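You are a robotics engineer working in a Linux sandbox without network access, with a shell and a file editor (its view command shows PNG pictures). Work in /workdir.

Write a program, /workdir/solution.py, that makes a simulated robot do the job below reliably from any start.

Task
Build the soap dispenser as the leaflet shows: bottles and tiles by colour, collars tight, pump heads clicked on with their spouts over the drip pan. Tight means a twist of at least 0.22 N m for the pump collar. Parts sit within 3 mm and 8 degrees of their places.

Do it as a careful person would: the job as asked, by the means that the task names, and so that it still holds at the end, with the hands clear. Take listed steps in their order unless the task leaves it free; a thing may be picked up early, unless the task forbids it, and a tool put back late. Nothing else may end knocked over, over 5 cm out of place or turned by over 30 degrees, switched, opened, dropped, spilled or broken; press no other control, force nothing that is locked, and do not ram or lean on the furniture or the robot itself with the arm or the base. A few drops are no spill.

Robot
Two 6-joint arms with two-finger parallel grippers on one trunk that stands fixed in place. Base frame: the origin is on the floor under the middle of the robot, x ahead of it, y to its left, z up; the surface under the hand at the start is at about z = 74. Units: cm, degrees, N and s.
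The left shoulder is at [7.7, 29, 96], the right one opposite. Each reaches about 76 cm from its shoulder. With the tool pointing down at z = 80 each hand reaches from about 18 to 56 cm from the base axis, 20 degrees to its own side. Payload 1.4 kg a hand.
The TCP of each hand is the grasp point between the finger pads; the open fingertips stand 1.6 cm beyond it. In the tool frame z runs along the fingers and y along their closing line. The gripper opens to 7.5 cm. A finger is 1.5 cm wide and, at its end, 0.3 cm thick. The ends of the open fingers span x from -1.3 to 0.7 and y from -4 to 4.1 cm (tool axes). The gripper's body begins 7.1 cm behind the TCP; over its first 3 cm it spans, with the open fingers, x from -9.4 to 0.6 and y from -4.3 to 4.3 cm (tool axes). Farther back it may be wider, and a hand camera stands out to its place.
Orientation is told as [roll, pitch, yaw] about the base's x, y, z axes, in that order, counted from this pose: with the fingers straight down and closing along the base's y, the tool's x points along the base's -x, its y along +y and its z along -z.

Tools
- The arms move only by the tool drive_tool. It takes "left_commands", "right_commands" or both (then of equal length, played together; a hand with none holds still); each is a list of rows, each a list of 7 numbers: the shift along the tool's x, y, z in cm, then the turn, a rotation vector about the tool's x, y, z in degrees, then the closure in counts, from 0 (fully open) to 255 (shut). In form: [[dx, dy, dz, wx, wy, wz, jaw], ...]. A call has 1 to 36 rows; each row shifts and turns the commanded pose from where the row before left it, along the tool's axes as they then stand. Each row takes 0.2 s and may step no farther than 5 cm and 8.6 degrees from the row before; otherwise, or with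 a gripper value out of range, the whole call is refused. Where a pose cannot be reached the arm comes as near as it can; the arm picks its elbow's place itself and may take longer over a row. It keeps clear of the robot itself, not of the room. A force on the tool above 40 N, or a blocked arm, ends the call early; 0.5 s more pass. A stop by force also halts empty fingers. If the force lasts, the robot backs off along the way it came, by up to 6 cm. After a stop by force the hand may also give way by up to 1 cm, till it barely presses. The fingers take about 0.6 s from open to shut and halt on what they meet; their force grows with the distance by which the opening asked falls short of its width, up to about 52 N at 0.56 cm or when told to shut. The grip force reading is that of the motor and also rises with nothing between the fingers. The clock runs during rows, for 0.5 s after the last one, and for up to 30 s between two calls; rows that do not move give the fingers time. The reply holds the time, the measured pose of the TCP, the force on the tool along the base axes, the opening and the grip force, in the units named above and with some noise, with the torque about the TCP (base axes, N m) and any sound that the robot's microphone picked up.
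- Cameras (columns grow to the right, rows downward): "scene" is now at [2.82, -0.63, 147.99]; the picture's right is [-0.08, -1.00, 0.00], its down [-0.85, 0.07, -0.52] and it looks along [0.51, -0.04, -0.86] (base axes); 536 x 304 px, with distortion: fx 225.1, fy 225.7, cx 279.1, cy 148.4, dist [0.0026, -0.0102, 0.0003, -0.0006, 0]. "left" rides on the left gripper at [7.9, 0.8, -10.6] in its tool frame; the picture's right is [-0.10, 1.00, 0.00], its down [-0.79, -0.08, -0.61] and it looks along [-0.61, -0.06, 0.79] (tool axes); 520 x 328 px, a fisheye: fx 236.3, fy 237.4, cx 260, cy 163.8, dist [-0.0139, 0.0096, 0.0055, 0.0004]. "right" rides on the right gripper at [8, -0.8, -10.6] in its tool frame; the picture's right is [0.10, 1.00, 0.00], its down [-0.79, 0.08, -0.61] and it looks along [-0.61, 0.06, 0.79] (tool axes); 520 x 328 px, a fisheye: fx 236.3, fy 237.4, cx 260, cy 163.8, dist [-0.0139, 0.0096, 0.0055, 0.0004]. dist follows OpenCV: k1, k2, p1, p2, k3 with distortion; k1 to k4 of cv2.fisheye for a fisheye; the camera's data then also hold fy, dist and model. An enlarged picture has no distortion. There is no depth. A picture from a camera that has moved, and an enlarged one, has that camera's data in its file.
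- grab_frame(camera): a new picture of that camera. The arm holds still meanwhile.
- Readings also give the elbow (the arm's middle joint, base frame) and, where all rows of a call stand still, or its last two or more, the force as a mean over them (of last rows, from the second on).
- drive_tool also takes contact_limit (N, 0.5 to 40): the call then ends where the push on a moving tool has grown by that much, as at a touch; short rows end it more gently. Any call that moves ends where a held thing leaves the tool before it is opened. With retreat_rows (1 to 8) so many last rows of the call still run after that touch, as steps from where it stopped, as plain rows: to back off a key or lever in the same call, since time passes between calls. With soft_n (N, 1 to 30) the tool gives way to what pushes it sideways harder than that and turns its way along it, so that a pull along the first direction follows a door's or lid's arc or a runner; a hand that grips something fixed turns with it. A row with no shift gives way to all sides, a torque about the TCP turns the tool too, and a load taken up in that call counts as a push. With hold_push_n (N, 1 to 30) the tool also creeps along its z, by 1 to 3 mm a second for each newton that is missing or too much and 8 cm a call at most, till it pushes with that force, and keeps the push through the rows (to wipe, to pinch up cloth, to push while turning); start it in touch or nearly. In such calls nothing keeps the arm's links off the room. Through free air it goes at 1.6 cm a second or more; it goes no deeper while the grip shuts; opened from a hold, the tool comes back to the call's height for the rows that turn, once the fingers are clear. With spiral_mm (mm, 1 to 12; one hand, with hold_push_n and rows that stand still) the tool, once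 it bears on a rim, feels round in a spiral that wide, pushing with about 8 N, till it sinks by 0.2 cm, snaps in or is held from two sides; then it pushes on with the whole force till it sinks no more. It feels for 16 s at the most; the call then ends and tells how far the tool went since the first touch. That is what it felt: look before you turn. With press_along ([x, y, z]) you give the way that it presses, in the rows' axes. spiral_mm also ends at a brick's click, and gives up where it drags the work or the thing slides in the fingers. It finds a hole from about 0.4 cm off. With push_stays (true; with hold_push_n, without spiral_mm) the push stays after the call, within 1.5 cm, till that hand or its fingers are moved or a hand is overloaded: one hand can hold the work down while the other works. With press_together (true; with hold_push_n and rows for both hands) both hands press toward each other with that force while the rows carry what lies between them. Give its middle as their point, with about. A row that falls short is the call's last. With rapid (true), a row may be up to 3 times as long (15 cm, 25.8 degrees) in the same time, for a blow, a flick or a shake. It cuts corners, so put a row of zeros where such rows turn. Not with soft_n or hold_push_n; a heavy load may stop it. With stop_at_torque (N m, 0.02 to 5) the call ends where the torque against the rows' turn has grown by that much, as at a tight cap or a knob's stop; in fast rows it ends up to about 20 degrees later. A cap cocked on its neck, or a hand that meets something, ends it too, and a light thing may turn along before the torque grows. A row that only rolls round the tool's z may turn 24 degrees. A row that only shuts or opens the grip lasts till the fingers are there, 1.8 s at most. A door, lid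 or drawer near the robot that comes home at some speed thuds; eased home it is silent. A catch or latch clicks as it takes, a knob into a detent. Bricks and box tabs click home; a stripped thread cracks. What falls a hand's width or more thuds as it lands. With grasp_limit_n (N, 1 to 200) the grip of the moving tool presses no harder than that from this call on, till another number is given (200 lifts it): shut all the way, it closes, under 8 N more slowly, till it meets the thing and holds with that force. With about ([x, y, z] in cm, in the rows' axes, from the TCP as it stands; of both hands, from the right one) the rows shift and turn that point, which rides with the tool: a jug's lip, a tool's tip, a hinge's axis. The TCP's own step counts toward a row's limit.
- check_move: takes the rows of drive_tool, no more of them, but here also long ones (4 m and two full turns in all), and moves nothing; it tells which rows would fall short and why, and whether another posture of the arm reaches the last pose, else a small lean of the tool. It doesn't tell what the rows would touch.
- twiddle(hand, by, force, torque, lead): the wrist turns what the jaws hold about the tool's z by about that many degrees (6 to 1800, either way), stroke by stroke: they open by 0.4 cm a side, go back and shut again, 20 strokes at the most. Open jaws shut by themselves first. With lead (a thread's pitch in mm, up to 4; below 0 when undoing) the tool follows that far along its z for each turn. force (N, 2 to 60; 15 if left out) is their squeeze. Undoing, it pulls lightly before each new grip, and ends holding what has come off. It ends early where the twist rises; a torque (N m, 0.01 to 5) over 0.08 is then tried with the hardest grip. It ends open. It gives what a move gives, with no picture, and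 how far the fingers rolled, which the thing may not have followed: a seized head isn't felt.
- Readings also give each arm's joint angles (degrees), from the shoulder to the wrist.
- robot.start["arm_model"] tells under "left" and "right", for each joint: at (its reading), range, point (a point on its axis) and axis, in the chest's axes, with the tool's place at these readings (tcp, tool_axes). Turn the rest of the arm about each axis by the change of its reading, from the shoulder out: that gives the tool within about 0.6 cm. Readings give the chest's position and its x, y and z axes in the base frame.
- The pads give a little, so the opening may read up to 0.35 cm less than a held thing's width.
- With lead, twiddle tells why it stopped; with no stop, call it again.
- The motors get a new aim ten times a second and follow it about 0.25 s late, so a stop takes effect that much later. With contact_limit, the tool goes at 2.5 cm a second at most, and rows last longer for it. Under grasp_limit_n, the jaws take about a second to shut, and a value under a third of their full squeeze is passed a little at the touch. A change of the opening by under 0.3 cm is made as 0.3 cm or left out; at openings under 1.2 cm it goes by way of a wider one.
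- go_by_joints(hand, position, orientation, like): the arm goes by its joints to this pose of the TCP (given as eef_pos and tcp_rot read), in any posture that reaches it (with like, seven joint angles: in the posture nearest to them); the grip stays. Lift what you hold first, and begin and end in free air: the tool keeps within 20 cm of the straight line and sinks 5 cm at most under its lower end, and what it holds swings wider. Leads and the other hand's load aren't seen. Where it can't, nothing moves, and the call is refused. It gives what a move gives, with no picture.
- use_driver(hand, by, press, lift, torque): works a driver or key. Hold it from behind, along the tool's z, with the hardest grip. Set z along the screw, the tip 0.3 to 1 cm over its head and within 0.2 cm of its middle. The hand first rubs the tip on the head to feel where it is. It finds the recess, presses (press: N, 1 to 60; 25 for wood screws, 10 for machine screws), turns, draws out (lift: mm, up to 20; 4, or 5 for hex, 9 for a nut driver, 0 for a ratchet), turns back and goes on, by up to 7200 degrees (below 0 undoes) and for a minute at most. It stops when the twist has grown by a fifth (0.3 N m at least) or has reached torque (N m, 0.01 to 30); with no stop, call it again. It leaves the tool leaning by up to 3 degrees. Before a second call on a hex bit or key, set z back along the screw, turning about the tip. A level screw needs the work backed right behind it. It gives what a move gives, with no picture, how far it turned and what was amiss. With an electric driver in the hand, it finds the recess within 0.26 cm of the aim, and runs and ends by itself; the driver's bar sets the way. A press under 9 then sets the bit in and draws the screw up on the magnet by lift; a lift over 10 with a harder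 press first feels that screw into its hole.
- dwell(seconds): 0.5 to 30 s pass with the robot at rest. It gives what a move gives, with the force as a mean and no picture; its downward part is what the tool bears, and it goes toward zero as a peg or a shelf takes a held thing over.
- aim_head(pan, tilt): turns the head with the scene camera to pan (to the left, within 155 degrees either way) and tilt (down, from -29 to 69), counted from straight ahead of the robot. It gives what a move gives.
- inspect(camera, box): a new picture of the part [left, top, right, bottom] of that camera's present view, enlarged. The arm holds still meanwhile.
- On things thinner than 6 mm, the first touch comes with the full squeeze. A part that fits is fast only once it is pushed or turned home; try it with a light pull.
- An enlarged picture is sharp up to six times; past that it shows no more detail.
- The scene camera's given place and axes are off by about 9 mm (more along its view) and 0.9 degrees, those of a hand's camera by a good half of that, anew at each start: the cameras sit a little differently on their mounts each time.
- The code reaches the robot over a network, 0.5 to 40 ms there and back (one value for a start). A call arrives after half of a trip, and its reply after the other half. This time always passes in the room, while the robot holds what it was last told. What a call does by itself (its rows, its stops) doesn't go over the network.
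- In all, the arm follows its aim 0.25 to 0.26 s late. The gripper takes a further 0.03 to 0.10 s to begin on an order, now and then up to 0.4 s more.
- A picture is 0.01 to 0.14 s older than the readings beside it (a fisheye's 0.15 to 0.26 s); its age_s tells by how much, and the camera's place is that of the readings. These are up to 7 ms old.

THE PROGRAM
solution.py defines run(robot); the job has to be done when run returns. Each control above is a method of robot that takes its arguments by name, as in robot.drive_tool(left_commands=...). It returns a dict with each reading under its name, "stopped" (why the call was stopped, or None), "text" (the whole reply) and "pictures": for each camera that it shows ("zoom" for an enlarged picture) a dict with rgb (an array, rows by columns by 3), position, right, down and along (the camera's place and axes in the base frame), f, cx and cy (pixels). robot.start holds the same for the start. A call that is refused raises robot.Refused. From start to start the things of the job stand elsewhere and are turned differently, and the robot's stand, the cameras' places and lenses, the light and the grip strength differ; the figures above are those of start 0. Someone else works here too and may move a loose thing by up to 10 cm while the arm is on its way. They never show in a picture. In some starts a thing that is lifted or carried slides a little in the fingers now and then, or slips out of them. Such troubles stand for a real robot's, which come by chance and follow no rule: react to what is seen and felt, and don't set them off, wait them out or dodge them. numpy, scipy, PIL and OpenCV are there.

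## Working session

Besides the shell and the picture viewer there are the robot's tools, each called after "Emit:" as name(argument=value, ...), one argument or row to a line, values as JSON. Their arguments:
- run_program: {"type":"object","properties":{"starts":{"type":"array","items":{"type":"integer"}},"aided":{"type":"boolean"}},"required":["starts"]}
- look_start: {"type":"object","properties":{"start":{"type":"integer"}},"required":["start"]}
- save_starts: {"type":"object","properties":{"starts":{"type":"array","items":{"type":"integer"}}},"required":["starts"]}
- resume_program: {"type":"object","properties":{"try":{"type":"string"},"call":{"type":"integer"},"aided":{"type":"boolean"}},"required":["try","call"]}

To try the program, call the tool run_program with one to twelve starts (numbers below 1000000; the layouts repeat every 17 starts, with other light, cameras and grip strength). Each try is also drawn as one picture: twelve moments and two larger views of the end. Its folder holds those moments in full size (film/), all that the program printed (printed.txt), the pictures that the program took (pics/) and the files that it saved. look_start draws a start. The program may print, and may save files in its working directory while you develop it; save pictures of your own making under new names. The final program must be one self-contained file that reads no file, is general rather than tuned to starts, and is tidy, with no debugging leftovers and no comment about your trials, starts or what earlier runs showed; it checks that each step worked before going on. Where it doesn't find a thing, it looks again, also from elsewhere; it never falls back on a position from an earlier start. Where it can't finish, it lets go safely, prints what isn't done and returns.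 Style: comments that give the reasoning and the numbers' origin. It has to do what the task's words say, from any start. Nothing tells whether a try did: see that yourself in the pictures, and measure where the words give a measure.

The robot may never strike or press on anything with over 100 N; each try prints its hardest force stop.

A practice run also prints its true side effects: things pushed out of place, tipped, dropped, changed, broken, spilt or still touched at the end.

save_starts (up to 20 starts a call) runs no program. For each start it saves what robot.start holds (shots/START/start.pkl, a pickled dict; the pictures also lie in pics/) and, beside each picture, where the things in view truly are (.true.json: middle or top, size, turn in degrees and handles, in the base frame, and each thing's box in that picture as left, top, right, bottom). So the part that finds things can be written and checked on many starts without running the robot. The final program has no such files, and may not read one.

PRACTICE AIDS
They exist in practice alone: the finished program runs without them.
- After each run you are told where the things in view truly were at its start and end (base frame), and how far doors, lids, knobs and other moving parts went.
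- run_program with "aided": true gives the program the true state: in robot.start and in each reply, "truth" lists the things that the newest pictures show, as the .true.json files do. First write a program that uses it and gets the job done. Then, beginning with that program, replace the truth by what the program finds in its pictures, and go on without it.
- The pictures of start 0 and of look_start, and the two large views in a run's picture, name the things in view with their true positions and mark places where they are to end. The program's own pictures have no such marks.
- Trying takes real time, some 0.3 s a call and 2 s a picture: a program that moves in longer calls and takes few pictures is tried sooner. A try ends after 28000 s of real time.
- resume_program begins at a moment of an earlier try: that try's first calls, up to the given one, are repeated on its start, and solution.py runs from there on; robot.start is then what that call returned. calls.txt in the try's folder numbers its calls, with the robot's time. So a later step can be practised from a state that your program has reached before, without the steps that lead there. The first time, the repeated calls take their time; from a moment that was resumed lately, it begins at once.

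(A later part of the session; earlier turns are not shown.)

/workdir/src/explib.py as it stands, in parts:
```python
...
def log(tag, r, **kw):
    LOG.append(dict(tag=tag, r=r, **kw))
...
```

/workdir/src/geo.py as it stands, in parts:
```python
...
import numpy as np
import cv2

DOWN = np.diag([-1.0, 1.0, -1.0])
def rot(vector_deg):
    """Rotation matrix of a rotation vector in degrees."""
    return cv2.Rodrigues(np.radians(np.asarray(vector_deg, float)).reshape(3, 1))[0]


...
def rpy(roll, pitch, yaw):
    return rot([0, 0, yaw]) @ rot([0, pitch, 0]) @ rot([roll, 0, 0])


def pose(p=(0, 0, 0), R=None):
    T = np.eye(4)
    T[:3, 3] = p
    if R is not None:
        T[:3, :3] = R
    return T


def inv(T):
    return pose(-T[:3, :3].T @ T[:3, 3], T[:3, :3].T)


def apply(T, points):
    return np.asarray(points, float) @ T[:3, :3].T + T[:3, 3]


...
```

View /workdir/tmp/a.png

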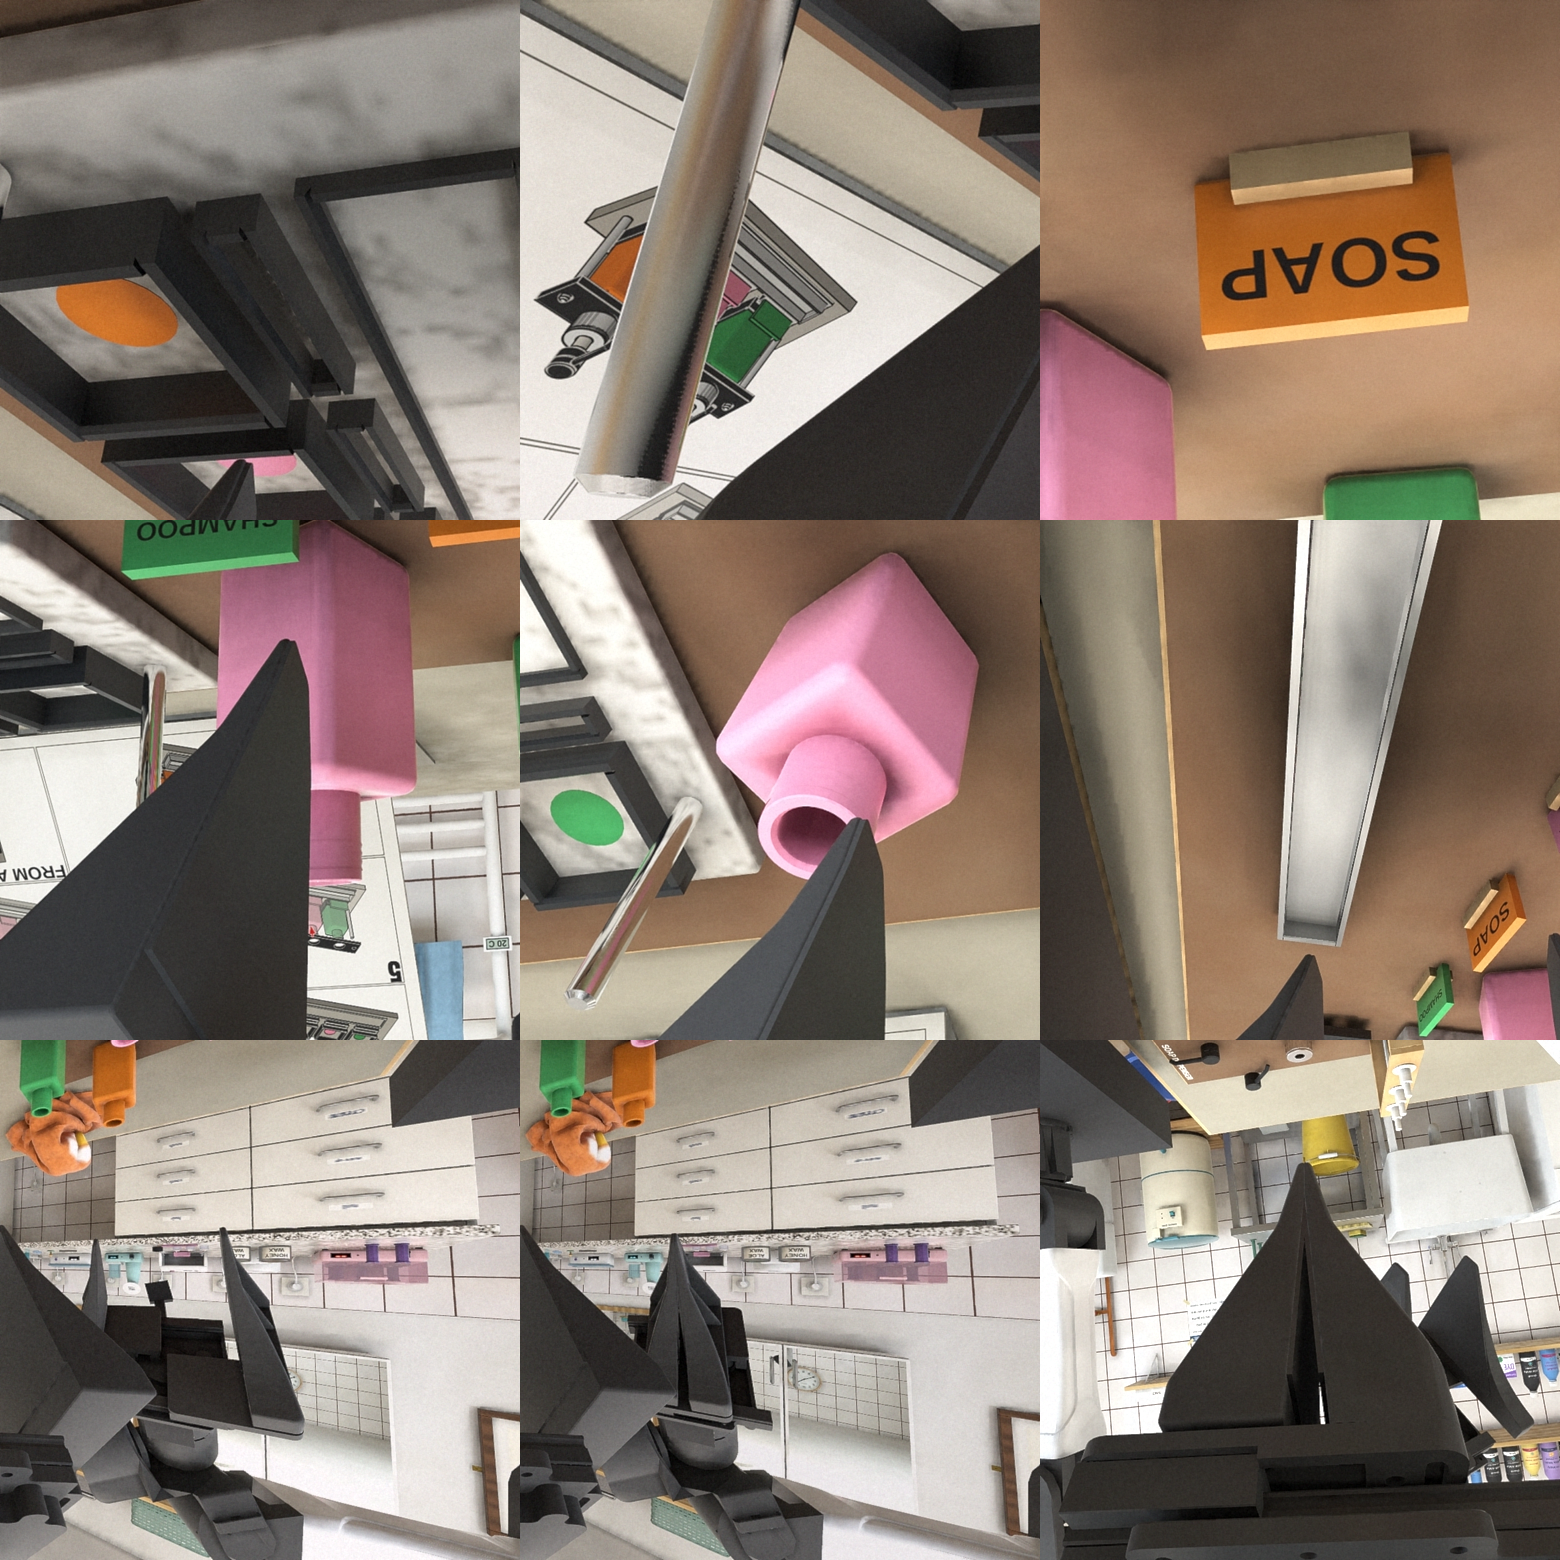

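View /workdir/tmp/b.png

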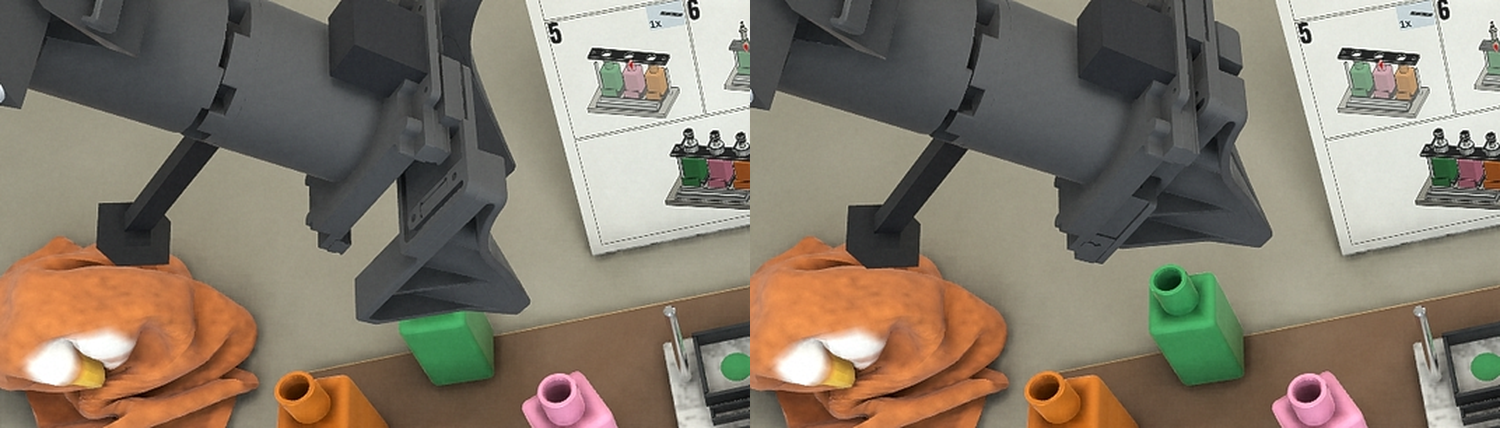

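```bash
cd /workdir; cat > tmp/rect.py <<'E'
import sys; sys.path.insert(0,'src')
from geo import *
import pickle
L=pickle.load(open('runs/003_start10/log.pkl','rb'))
Z=[l['r']['pictures']['zoom'] for l in L if l['tag']=='zoom'][:4]
def bp(p,u,v,z):
    d=p['along']+p['right']*(u-p['cx'])/p['f']+p['down']*(v-p['cy'])/p['f']
    return p['position']+d*(z-p['position'][2])/d[2]
np.set_printoptions(precision=2,suppress=True)
def pt(k,X,Y,z,name):
    u=(X-(k%2)*804)/1.5; v=(Y-(k//2)*459)/1.5
    P=bp(Z[k],u,v,z); print(name,P); return P
a=pt(2,170,676,76.6,'yoke back left');b=pt(2,198,825,76.6,'yoke front left');c=pt(3,1361,586,76.6,'yoke back right');d=pt(3,1407,727,76.6,'yoke front right')
print((a+b+c+d)/4, np.linalg.norm(a-c), np.linalg.norm(a-b))
pt(2,221,739,76.6,'post hole L');pt(3,1348,661,76.6,'post hole R');pt(2,364,706,76.6,'hole L');pt(2,610,653,76.6,'hole M');pt(3,1212,692,76.6,'hole R');pt(2,557,655,76.6,'hole M l');pt(2,663,651,76.6,'hole M r');pt(2,201,740,76.6,'ph l');pt(2,241,738,76.6,'ph r')
pt(2,150,599,74.9,'base front left bottom');pt(3,1332,514,74.9,'base front right bottom')
for z in (76.1,):
    pt(2,146,580,z,'base front left top');pt(3,1333,495,z,'base front right top');pt(0,143,85,z,'back left');pt(1,1303,16,z,'back right')
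    pt(0,334,144,z,'green');pt(0,561,98,z,'pink');pt(1,1160,136,z,'orange');pt(0,292,146,z,'dot l');pt(0,376,142,z,'dot r')
    pt(0,297,450,z,'frame front left bottom');pt(1,1342,389,z,'frame front right bottom');pt(0,202,172,z,'post L');pt(1,1290,110,z,'post R')
    pt(0,275,296,z,'slot front left bottom');pt(0,453,258,z,'slot fr bottom');pt(0,257,247,z,'socket fl bottom');pt(0,448,208,z,'socket fr bottom')
for z in (76.5,): pt(0,269,318,z,'frame back left top');pt(0,294,439,z,'frame front left top')
for z in (77.0,): pt(0,270,279,z,'slot fl top');pt(0,265,253,z,'slot bl top')
for z in (77.7,): pt(0,249,219,z,'socket fl top');pt(0,217,58,z,'socket bl top');pt(0,408,19,z,'socket br top');pt(0,446,178,z,'socket fr top')
E
python3 tmp/rect.py
```

```text
yoke back left [30.51  1.85 76.6 ]
yoke front left [26.39  1.79 76.6 ]
yoke back right [ 30.82 -20.78  76.6 ]
yoke front right [ 26.67 -20.77  76.6 ]
[28.6  -9.48 76.6 ] 22.62413500293434 4.123891010871527
post hole L [28.52  0.84 76.6 ]
post hole R [ 28.8 -19.8  76.6]
hole L [28.6  -2.93 76.6 ]
hole M [28.64 -9.5  76.6 ]
hole R [ 28.74 -16.05  76.6 ]
hole M l [28.89 -8.13 76.6 ]
hole M r [ 28.39 -10.87  76.6 ]
ph l [28.61  1.34 76.6 ]
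ph r [28.44  0.33 76.6 ]
base front left bottom [33.49  2.1  74.9 ]
base front right bottom [ 33.78 -21.09  74.9 ]
base front left top [33.54  2.06 76.1 ]
base front right top [ 33.81 -20.96  76.1 ]
back left [46.32  2.29 76.1 ]
back right [ 46.49 -21.08  76.1 ]
green [43.21 -2.72 76.1 ]
pink [43.29 -9.32 76.1 ]
orange [ 43.39 -15.93  76.1 ]
dot l [43.41 -1.55 76.1 ]
dot r [43.02 -3.9  76.1 ]
frame front left bottom [34.15 -0.12 76.1 ]
frame front right bottom [ 34.41 -18.83  76.1 ]
post L [43.13  1.07 76.1 ]
post R [ 43.43 -19.84  76.1 ]
slot front left bottom [38.83 -0.3  76.1 ]
slot fr bottom [38.92 -5.32 76.1 ]
socket fl bottom [40.44 -0.06 76.1 ]
socket fr bottom [40.49 -5.48 76.1 ]
frame back left top [38.   -0.04 76.5 ]
frame front left top [34.31 -0.1  76.5 ]
slot fl top [38.91 -0.27 77.  ]
slot bl top [39.73 -0.26 77.  ]
socket fl top [40.49 -0.02 77.7 ]
socket bl top [45.76  0.04 77.7 ]
socket br top [45.85 -5.45 77.7 ]
socket fr top [40.57 -5.52 77.7 ]
```

```bash
cd /workdir; cat > src/vision.py <<'E'


# ----------------------------------------------------------------------------
# Seeing: solids are projected into pictures and moved until their outlines fit
# ----------------------------------------------------------------------------

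# Typical colours (RGB). Only ratios across an edge are used, so exposure and colour cast drop
# out. None stands for a look that cannot be foretold (mirrors, holes, the room).
PAINTS = dict(other=None, chrome=None, mat=(140, 102, 74), table=(165, 158, 136),
              marble=(190, 188, 180), dark=(56, 56, 58), green=(55, 150, 80), pink=(225, 135, 175),
              orange=(230, 130, 48), white=(205, 205, 205), wood=(205, 172, 110),
              steel=(165, 165, 165))
PAINT = {name: i for i, name in enumerate(PAINTS)}
# How much a surface's brightness and its two colour ratios vary with shading (logarithms).
SHADING = np.array([0.35, 0.09, 0.09])


def tint(rgb):
    """Brightness, red/green and blue/green as logarithms; the 12 calms the grain in the dark."""
    c = np.log(np.asarray(rgb, np.float32) + 12)
    return np.stack([c.mean(-1), c[..., 0] - c[..., 1], c[..., 2] - c[..., 1]], -1)


TINTS = np.array([tint(c) if c else [np.nan] * 3 for c in PAINTS.values()])


class Solid:
    """A convex solid, with points spread along its edges. A mute one only hides things."""

    def __init__(self, corners, paint, mute=False, spacing=0.25):
        self.corners = np.asarray(corners, float)
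        self.paint, self.mute = PAINT[paint], mute
        hull = ConvexHull(self.corners)
        faces = hull.equations
        self.planes = np.unique(faces.round(6), axis=0)
        self.middle = (self.corners.min(0) + self.corners.max(0)) / 2
        self.radius = np.linalg.norm(self.corners - self.middle, axis=1).max()
        f, k = np.nonzero(hull.neighbors > np.arange(len(faces))[:, None])
        g = hull.neighbors[f, k]
        bent = (faces[f, :3] * faces[g, :3]).sum(1) < 0.99999
        f, g, k = f[bent], g[bent], k[bent]
        a, b = hull.simplices[f, (k + 1) % 3], hull.simplices[f, (k + 2) % 3]
        length = np.linalg.norm(self.corners[b] - self.corners[a], axis=1)
        count = np.maximum(1, (length / spacing).round().astype(int))
        edge = np.repeat(np.arange(len(a)), count)
        self.share = (np.concatenate([np.arange(n) for n in count]) + 0.5) / count[edge]
        self.ends = a[edge], b[edge]
        step = self.corners[b[edge]] - self.corners[a[edge]]
        self.points = self.corners[a[edge]] + self.share[:, None] * step
        self.tangents = step / length[edge, None]
        self.lengths = (length / count)[edge]
        self.normals = faces[f[edge], :3], faces[g[edge], :3]

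    def hit(self, eye, rays):
        """How far along each unit ray the solid is met (inf for a miss)."""
        depth = np.full(len(rays), np.inf)
        to = self.middle - eye
        near = np.nonzero(to @ to - np.maximum(rays @ to, 0) ** 2 < self.radius ** 2)[0]
        if len(near):
            slope = rays[near] @ self.planes[:, :3].T
            slope[np.abs(slope) < 1e-9] = 1e-9
            t = -(self.planes[:, :3] @ eye + self.planes[:, 3]) / slope
            enter = np.where(slope < 0, t, -np.inf).max(1)
            leave = np.where(slope > 0, t, np.inf).min(1)
            depth[near] = np.where((enter < leave) & (enter > 0), enter, np.inf)
        return depth


def cast(bodies, eye, rays):
    """Distance to, paint of and number of the first body (solids, pose) along each ray."""
    depth = np.full(len(rays), np.inf)
    paint, owner = np.zeros(len(rays), int), np.full(len(rays), -1)
    for n, (solids, T) in enumerate(bodies):
        local_eye, local_rays = apply(inv(T), eye), rays @ T[:3, :3]
        for solid in solids:
            d = solid.hit(local_eye, local_rays)
            first = d < depth
            depth[first], paint[first], owner[first] = d[first], solid.paint, n
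    return depth, paint, owner


class View:
    """A picture with its lens; T is the camera's pose (x right, y down, z along the view)."""

    def __init__(self, picture, T=None):
        self.rgb = np.ascontiguousarray(picture['rgb'])
        self.image = cv2.GaussianBlur(self.rgb.astype(np.float32), (0, 0), 0.7)
        u, _, vt = np.linalg.svd(np.array([picture[k] for k in ('right', 'down', 'along')], float).T)
        self.T = pose(picture['position'], u @ vt) if T is None else T
        self.focal = np.array([picture['f'], picture.get('fy', picture['f'])], float)
        self.centre = np.array([picture['cx'], picture['cy']], float) + PIXEL_ORIGIN
        self.fisheye = picture.get('model') == 'fisheye'
        self.dist = np.array(picture.get('dist', np.zeros(5)), float)
        self.size = np.array(self.rgb.shape[1::-1])

    def project(self, points):
        P = apply(inv(self.T), points)
        k = self.dist
        if self.fisheye:
            r = np.hypot(P[..., 0], P[..., 1]) + 1e-9
            t = np.arctan2(r, P[..., 2])
            t = t * (1 + t ** 2 * (k[0] + t ** 2 * (k[1] + t ** 2 * (k[2] + t ** 2 * k[3]))))
            return P[..., :2] * (t / r)[..., None] * self.focal + self.centre
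        x, y = np.moveaxis(P[..., :2] / np.maximum(P[..., 2:], 1e-3), -1, 0)
        r2 = np.minimum(x * x + y * y, 2.5)
        gain = 1 + r2 * (k[0] + r2 * (k[1] + r2 * k[4]))
        xy = np.stack([x * gain + 2 * k[2] * x * y + k[3] * (r2 + 2 * x * x),
                       y * gain + 2 * k[3] * x * y + k[2] * (r2 + 2 * y * y)], -1)
        return xy * self.focal + self.centre

    def rays(self, pixels):
        """Unit directions (base frame) through pixels."""
        xy = (np.asarray(pixels, float).reshape(-1, 2) - self.centre) / self.focal
        k = self.dist
        if self.fisheye:
            t = bent = np.linalg.norm(xy, axis=1) + 1e-9
            for _ in range(8):
                t = bent / (1 + t ** 2 * (k[0] + t ** 2 * (k[1] + t ** 2 * (k[2] + t ** 2 * k[3]))))
            d = np.c_[xy * (np.sin(t) / bent)[:, None], np.cos(t)]
        else:
            if k.any():
                xy = cv2.undistortPoints(xy[:, None], np.eye(3), k)[:, 0]
            d = np.c_[xy, np.ones(len(xy))]
        return (d / np.linalg.norm(d, axis=1)[:, None]) @ self.T[:3, :3].T

    def shows(self, pixels, margin=3):
        inside = ((pixels > margin) & (pixels < self.size - 1 - margin)).all(-1)
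        if self.fisheye:  # the picture is black outside a circle as wide as itself
            inside &= np.linalg.norm(pixels - self.centre, axis=-1) < self.size[0] / 2 - 12
        return inside


def outline(view, bodies, others, gap=5.0):
    """The points, about gap pixels apart, at which the bodies should show an edge in the view."""
    eye, parts = view.T[:3, 3], []
    for n, (solids, T) in enumerate(bodies):
        local_eye = apply(inv(T), eye)
        for m, s in enumerate(solids):
            if s.mute:
                continue
            sight = s.points - local_eye
            a, b = ((normal * sight).sum(1) for normal in s.normals)
            rim = np.nonzero(a * b < 0)[0]
            out = (s.normals[0][rim] * np.abs(b[rim, None]) + s.normals[1][rim] * np.abs(a[rim, None]))
            parts.append(np.c_[apply(T, s.points[rim]), s.tangents[rim] @ T[:3, :3].T,
                               out @ T[:3, :3].T, s.lengths[rim],
                               np.tile([s.paint, n, m], (len(rim), 1)), rim])
    rows = np.vstack(parts)
    rows = rows[view.shows(view.project(rows[:, :3]))]
    P, out = rows[:, :3], rows[:, 6:9] / np.linalg.norm(rows[:, 6:9], axis=1)[:, None]
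    uv = view.project(P)
    along = (view.project(P + 0.01 * rows[:, 3:6]) - uv) / 0.01
    span = np.linalg.norm(along, axis=1) + 1e-9
    across = np.c_[along[:, 1], -along[:, 0]] / span[:, None]
    across *= np.sign(((view.project(P + 0.01 * out) - uv) * across).sum(1))[:, None]
    # Thin the points out where they crowd in the picture.
    run = np.floor(np.cumsum(np.minimum(span * rows[:, 9] / gap, 1)))
    keep = np.diff(run, prepend=0) > 0
    rows, uv, across = rows[keep], uv[keep], across[keep]
    n = len(rows)
    if n:
        probes = np.vstack([uv - 0.3 * across, uv - 2 * across, uv + 0.7 * across, uv + 2.5 * across])
        depth, paint, owner = (a.reshape(4, n) for a in cast(bodies + others, eye, view.rays(probes)))
        distance = np.linalg.norm(rows[:, :3] - eye, axis=1)
        own = rows[:, 10].astype(int)
        keep = ((paint[0] == own) & (paint[1] == own) & (owner[0] == rows[:, 11]) & (paint[2] != own)
                & (paint[2] == paint[3]) & (depth[0] > distance - 0.6) & (depth[2] > distance - 0.25))
        rows, uv, across, beyond = rows[keep], uv[keep], across[keep], paint[2][keep]
    else:
        beyond = np.zeros(0, int)
    return dict(points=rows[:, :3], uv=uv, across=across, paint=rows[:, 10].astype(int),
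                beyond=beyond, body=rows[:, 11].astype(int), source=rows[:, 12:].astype(int))


def edge_marks(view, edges, reach):
    """For each outline point and each pixel step across it (-reach..reach): how well the picture
    shows the expected edge there (0..1), and that edge's exact offset."""
    steps = np.arange(-reach - 3, reach + 4, dtype=np.float32)
    line = edges['uv'][:, None] + steps[:, None] * edges['across'][:, None]
    side = edges['across'][:, None, ::-1] * [1, -1]
    colour = sum(cv2.remap(view.image, (line + k * side).astype(np.float32), None, cv2.INTER_LINEAR,
                           borderMode=cv2.BORDER_REPLICATE) for k in (-1.5, 0, 1.5)) / 3
    slope = np.linalg.norm(colour[:, 2:] - colour[:, :-2], axis=2)
    before, here, after = slope[:, 1:-3], slope[:, 2:-2], slope[:, 3:-1]
    peak = (here >= before) & (here > after) & view.shows(line[:, 3:-3])
    offset = steps[3:-3] + np.clip(0.5 * (after - before) / (2 * here - before - after + 1e-6), -0.5, 0.5)
    tints = tint(colour)
    inner, outer = tints[:, 1:-5], tints[:, 5:-1]
    expected = TINTS[edges['beyond']] - TINTS[edges['paint']]
    contrast = ((expected / SHADING) ** 2).sum(1)
    known = np.nan_to_num(contrast) > 2
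    weights = np.nan_to_num(expected / SHADING ** 2 / np.maximum(contrast, 1e-6)[:, None])
    right_way = np.clip((((outer - inner) * weights[:, None]).sum(2) - 0.1) / 0.35, 0, 1)
    # The inner side should have about the solid's own colour, whatever lies beyond it.
    unlike = np.nan_to_num(np.linalg.norm((inner - TINTS[edges['paint']][:, None]) / [1.3, 0.4, 0.4], axis=2))
    strength = np.clip((here - 4) / 14, 0, 1) * np.clip(2 - 1.2 * unlike, 0.15, 1)
    return peak * strength * np.where(known[:, None], right_way, 0.7), offset


def nudge(delta, pivot):
    """The motion by delta (cm, degrees) in the frame pivot, as a transform of the base frame."""
    return pivot @ pose(delta[:3], rot(delta[3:])) @ inv(pivot)


def sensitivity(view, edges, pivot):
    """Pixels that each outline point moves across its edge per unit of nudge."""
    return np.stack([((view.project(apply(nudge(0.01 * unit, pivot), edges['points'])) - edges['uv'])
                      * edges['across']).sum(1) / 0.01 for unit in np.eye(6)], 1)


def spread(sigma):
    return np.diag(np.asarray(sigma, float) ** 2)


class Fit:
    """Moves bodies as one until their outlines lie on the views' edges.

    prior is the covariance of that motion in the frame pivot. Results: motion; cov; support, the
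    share of the expected outline that is there (also by body); count, the points it rests on.
    """
    # Edges are good to half a pixel, but neighbours err alike: more than 80 points add nothing.
    PIXEL_ERROR, USEFUL_POINTS = 0.5, 80

    def __init__(self, views, bodies, others, pivot, prior, rounds=3, tries=3000):
        self.pivot, self.delta, self.cov = pivot, np.zeros(6), prior
        self.support, self.count, self.by_body = 0.0, 0, np.zeros(len(bodies))
        self.firmness = np.linalg.inv(prior + 1e-10 * np.eye(6))
        for n in range(rounds):
            moved = [(solids, self.motion @ T) for solids, T in bodies]
            seen = [(v, outline(v, moved, others)) for v in views]
            self.seen = seen = [(v, e) for v, e in seen if len(e['uv'])]
            if sum(len(e['uv']) for _, e in seen) < 8:
                self.support, self.count, self.cov = 0.0, 0, prior
                return
            J = np.vstack([sensitivity(v, e, self.motion @ pivot) for v, e in seen])
            scatter = np.percentile(np.sqrt(np.einsum('ij,jk,ik->i', J, prior, J)), 85)
            reach = int(np.clip(3 * scatter + 3, 5, (60, 12, 5)[min(n, 2)]))
            marks, offsets = (np.vstack(x) for x in zip(*(edge_marks(v, e, reach) for v, e in seen)))
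            starts = self.search(J, marks, prior, tries) if n == 0 else [np.zeros(6)]
            widths = (3, 2, 1.4, 1, 1) if n < 2 else (1.2, 1, 0.8, 0.8)
            best = max((self.settle(J, marks, offsets, step, widths) for step in starts),
                       key=lambda result: result[0])
            _, step, self.cov, self.found = best
            self.delta = self.delta + step
        body = np.concatenate([e['body'] for _, e in seen])
        self.support, self.count = self.found.mean(), int(self.found.sum())
        self.expected = np.bincount(body, minlength=len(bodies))
        self.by_body = np.bincount(body, self.found, len(bodies)) / np.maximum(self.expected, 1)

    @property
    def motion(self):
        return nudge(self.delta, self.pivot)

    def search(self, J, marks, prior, tries):
        """Good starting motions: random ones are scored, and the best are varied ever less."""
        rng = np.random.default_rng(0)
        some = rng.permutation(len(J))[:300]
        J, marks = J[some].astype(np.float32), marks[some].astype(np.float32)
        reach = marks.shape[1] // 2
        root = np.linalg.cholesky(prior + 1e-10 * np.eye(6))
        # Later rounds vary each direction by about the same number of pixels.
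        stiffness = J.T @ J / len(J)
        pool = np.vstack([np.zeros(6), rng.standard_normal((tries, 6)) @ root.T])
        for width in (max(reach / 8, 2.5), max(reach / 14, 2), 2, 1.5):
            blurred = np.zeros((len(J), 2 * reach + 3), np.float32)
            for k in range(-int(2 * width), int(2 * width) + 1):
                lo, hi = max(0, k), 2 * reach + 1 + min(0, k)
                part = blurred[:, 1 + lo:1 + hi]
                np.maximum(part, marks[:, lo - k:hi - k] * math.exp(-0.5 * (k / width) ** 2), out=part)
            where = np.clip(np.rint(pool.astype(np.float32) @ J.T) + reach + 1, 0, 2 * reach + 2)
            score = blurred[np.arange(len(J)), where.astype(int)].mean(1)
            score -= 0.004 * np.einsum('ij,jk,ik->i', pool, self.firmness, pool)
            best = pool[np.argsort(-score)[:40]]
            vary = np.linalg.cholesky(np.linalg.inv(3 * self.firmness + 3 * stiffness / width ** 2))
            pool = np.repeat(best, tries // 80, axis=0)
            pool = np.vstack([best, pool + rng.standard_normal(pool.shape) @ vary.T])
        return [np.zeros(6), *best[[0, 3, 10, 25, 39]]]

    def settle(self, J, marks, offsets, step, widths):
        """Least squares on the likeliest edge near each point, with ever less tolerance."""
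        rows = np.arange(len(J))
        for width in widths:
            miss = offsets - (J @ step)[:, None]
            likely = marks / (1 + (miss / (1.5 * width)) ** 2) ** 2
            pick = likely.argmax(1)
            w = likely[rows, pick]
            scale = min(1, self.USEFUL_POINTS / (w.sum() + 1e-9)) / self.PIXEL_ERROR ** 2
            cov = np.linalg.inv(self.firmness + scale * (J.T * w) @ J)
            step = cov @ (scale * (J.T * w) @ offsets[rows, pick] - self.firmness @ self.delta)
        total = self.delta + step
        found = (marks * (np.abs(offsets - (J @ step)[:, None]) < 1.5)).max(1) > 0.2
        self.residual, self.weight = offsets[rows, pick] - J @ step, w
        return w.mean() - 0.004 * total @ self.firmness @ total, step, cov, found
E
sed -i 's/^import cv2$/import cv2\nfrom scipy.spatial import ConvexHull\n\nPIXEL_ORIGIN = 0.0/' src/geo.py
cat > tmp/shapes.py <<'E'
def block(lo, hi, paint, **kw):
    return Solid([(x, y, z) for x in (lo[0], hi[0]) for y in (lo[1], hi[1]) for z in (lo[2], hi[2])], paint, **kw)
def lathe(profile, paint, at=(0, 0), sides=36, **kw):
    a = np.arange(sides) * 2 * np.pi / sides
    return Solid([(at[0] + r * math.cos(t), at[1] + r * math.sin(t), z) for r, z in profile for t in a], paint, **kw)
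def rounded(lo, hi, r, paint, **kw):
    q = np.radians([0, 30, 60, 90])
    octant = [(math.cos(a) * math.cos(b), math.sin(a) * math.cos(b), math.sin(b)) for a in q for b in q[:3]] + [(0, 0, 1)]
    mid, half = (np.array(lo) + hi) / 2, (np.array(hi) - lo) / 2
    return Solid([mid + np.array([i, j, k]) * (half - r + r * np.array(d)) for d in octant for i in (-1, 1) for j in (-1, 1) for k in (-1, 1)], paint, **kw)
def fence(x, y, hx, hy, wall, z0, z1, lead, drop, paint='dark'):
    """four walls round an inner rectangle (half sizes hx, hy), chamfered inside at the top"""
    section = [(0, z0), (wall, z0), (wall, z1), (lead, z1), (0, z1 - drop)]
    out = []
    for s in (-1, 1):
        out.append(Solid([(x + s * (hx + d), y + e * (hy + wall), z) for d, z in section for e in (-1, 1)], paint))
        out.append(Solid([(x + e * (hx + wall), y + s * (hy + d), z) for d, z in section for e in (-1, 1)], paint))
    return out
E
cat > tmp/dbg.py <<'E'
import pickle, sys
np.set_printoptions(precision=2, suppress=True, linewidth=200)
def draw(fit, k=0, scale=1, pad=None):
    v, e = fit.seen[k]
    n0 = sum(len(x['uv']) for _, x in fit.seen[:k])
    im = cv2.resize(v.rgb, None, fx=scale, fy=scale, interpolation=cv2.INTER_CUBIC)
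    for i, u in enumerate(e['uv']):
        c = (0, 255, 0) if fit.found[n0 + i] else (255, 0, 0)
        cv2.circle(im, tuple(np.rint(((u + 0.5) * scale - 0.5) * 16).astype(int)), 14, c, -1, cv2.LINE_AA, 4)
    return im
def sheet(ims, name, cols=3):
    h = max(i.shape[0] for i in ims); w = max(i.shape[1] for i in ims)
    M = np.zeros((h * ((len(ims) + cols - 1) // cols), w * cols, 3), np.uint8)
    for k, i in enumerate(ims): M[k // cols * h:k // cols * h + i.shape[0], k % cols * w:k % cols * w + i.shape[1]] = i
    cv2.imwrite(name, M[..., ::-1])
def readpose(r, h):
    return pose(r[h + '_eef_pos'], rpy(*r[h + '_tcp_rot']) @ DOWN)
def shots(path):
    """groups of pictures taken at one arm pose"""
    out = []; last = None
    for l in pickle.load(open(path, 'rb')):
        r = l['r']
        if 'left_eef_pos' in r: last = r
        if l['tag'] == 'start': start = r; continue
        for c, p in r.get('pictures', {}).items():
            if c != 'zoom' or not out or np.linalg.norm(p['position'] - out[-1]['pics'][-1]['position']) > 0.5:
                out.append(dict(cam=c if c != 'zoom' else l.get('cam'), r=last, pics=[], start=start))
            out[-1]['pics'].append(p)
    return out
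E
cat > tmp/t1.py <<'E'
for f in ('src/geo.py','src/vision.py','tmp/shapes.py','tmp/dbg.py'): exec(open(f).read())
import time
G=dict(bx0=-6.5,bx1=6.5,by=11.6,top=1.2,br=0.15,sx=3.2,pitch=6.6,sh=2.4,sw=0.35,sz=1.6,dot=1.2,tx=-0.8,thx=0.28,thy=2.28,tw=0.25,tz=0.9,px=-4.0,phx=1.65,phy=9.1,pw=0.25,pz=0.4,posty=10.4,postr=0.4,postz=9.5,
 yx=-11.5,yz=1.7,mx0=-20,mx1=9,my0=-40,my1=36)
def kit(g):
    t=g['top']
    S=[rounded((g['bx0'],-g['by'],0),(g['bx1'],g['by'],t),g['br'],'marble')]
    S+=fence(g['px'],0,g['phx'],g['phy'],g['pw'],t,t+g['pz'],0.1,0.15)
    for k,c in zip((1,0,-1),('green','pink','orange')):
        y=k*g['pitch']
        S+=fence(g['sx'],y,g['sh'],g['sh'],g['sw'],t,t+g['sz'],0.2,0.3)
        S+=fence(g['tx'],y,g['thx'],g['thy'],g['tw'],t,t+g['tz'],0.12,0.2)
        S.append(lathe([(g['dot'],t-0.01),(g['dot'],t+0.01)],c,(g['sx'],y)))
    for k in (1,-1):
        S.append(lathe([(g['postr'],t),(g['postr'],t+g['postz']-0.15),(g['postr']-0.15,t+g['postz'])],'chrome',(g['sx'],k*g['posty'])))
    S.append(block((g['yx']-2.1,-11.4,g['yz']-0.8),(g['yx']+2.1,11.4,g['yz']),'dark'))
    S.append(block((g['mx0'],g['my0'],-0.9),(g['mx1'],g['my1'],0),'mat',mute=True))
    return S
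def fingers(w=7.5):
    return [Solid([(x,s*(w/2+y),z) for x,y,z in [(0.9,-0.2,1.9),(-0.9,-0.2,1.9),(0.9,0.6,1.9),(-0.9,0.6,1.9),(1,-0.2,-7),(-8,-0.2,-7),(1,3.3,-7),(-8,3.3,-7)]],'dark',mute=True) for s in(-1,1)]+[block((-9,-5,-10),(0.8,5,-6.8),'dark',mute=True)]
if __name__=='__main__':
    K=kit(G); TK=pose((39.5,-10,74.9)); F=fingers()
    ims=[]; res=[]
    for run in ('003','004'):
      for s in shots(f'runs/{run}_start10/log.pkl'):
        views=[View(p) for p in s['pics']]
        t0=time.time()
        if s['cam']=='scene':
            fit=Fit(views[1:],[(K,TK)],[],TK,spread([1.2,1.2,1.2,1,1,1]))
        else:
            T=readpose(s['r'],s['cam'])
            if np.linalg.norm(T[:2,3]-TK[:2,3])>14: continue
            fit=Fit(views[:1],[(K,TK)],[(F,T)],T,spread([.6,.6,.6,3,3,3]))
            fit=Fit(views,[(K,fit.motion@TK)],[(F,T)],T,spread([.2,.2,.2,1,1,1])) and fit
        print(run,s['cam'],fit.delta,round(fit.support,2),fit.count,round(time.time()-t0,2))
        if fit.count: ims.append(draw(fit))
    sheet(ims[:12],'tmp/a.png',3)
E
python3 tmp/t1.py
```

```text
003 scene [ 0.63  0.65 -0.03  0.2   0.43  0.86] 0.68 1873 0.28
003 left [ 0.01  0.53 -0.39 -0.91  2.82 -1.94] 0.9 554 0.21
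003 left [ 0.11  0.81 -0.15 -0.84  1.43 -1.9 ] 0.88 465 0.21
003 left [-0.08  0.58 -0.41 -0.52  1.83 -1.45] 0.87 496 0.2
003 left [ 0.44  0.94 -0.43  1.98  3.17 -1.7 ] 0.76 454 0.2
003 left [ 0.91  0.44 -0.29  1.56  1.84 -1.99] 0.8 502 0.2
003 left [-0.31  0.75 -0.62 -0.23  3.95 -2.83] 0.91 568 0.19
003 left [ 0.01  0.63  0.07 -0.51  0.46 -1.66] 0.58 283 0.19
003 left [-0.65  0.42 -0.28 -2.37  2.47 -2.53] 0.9 460 0.18
004 scene [ 0.66  0.66 -0.07  0.09  0.43  0.75] 0.75 1220 0.22
004 right [-0.21  0.4   0.06 -1.63 -1.92 -0.36] 0.86 510 0.26
004 right [-0.47  0.05 -0.07 -1.09 -1.4  -0.79] 0.83 461 0.26
004 right [ 0.05  0.06  0.49  1.72 -3.1  -1.76] 0.78 378 0.2
004 left [ 0.08  0.69 -0.2   0.99  4.03 -1.59] 0.87 502 0.28
004 scene [ 1.36  0.71 -1.23  0.15 -0.54  0.81] 0.98 85 0.02
004 right [0. 0. 0. 0. 0. 0.] 0.0 0 0.01
004 scene [ 1.29  0.71 -1.13  0.13 -0.59  0.79] 0.93 84 0.02
004 right [0. 0. 0. 0. 0. 0.] 0.0 0 0.01
```

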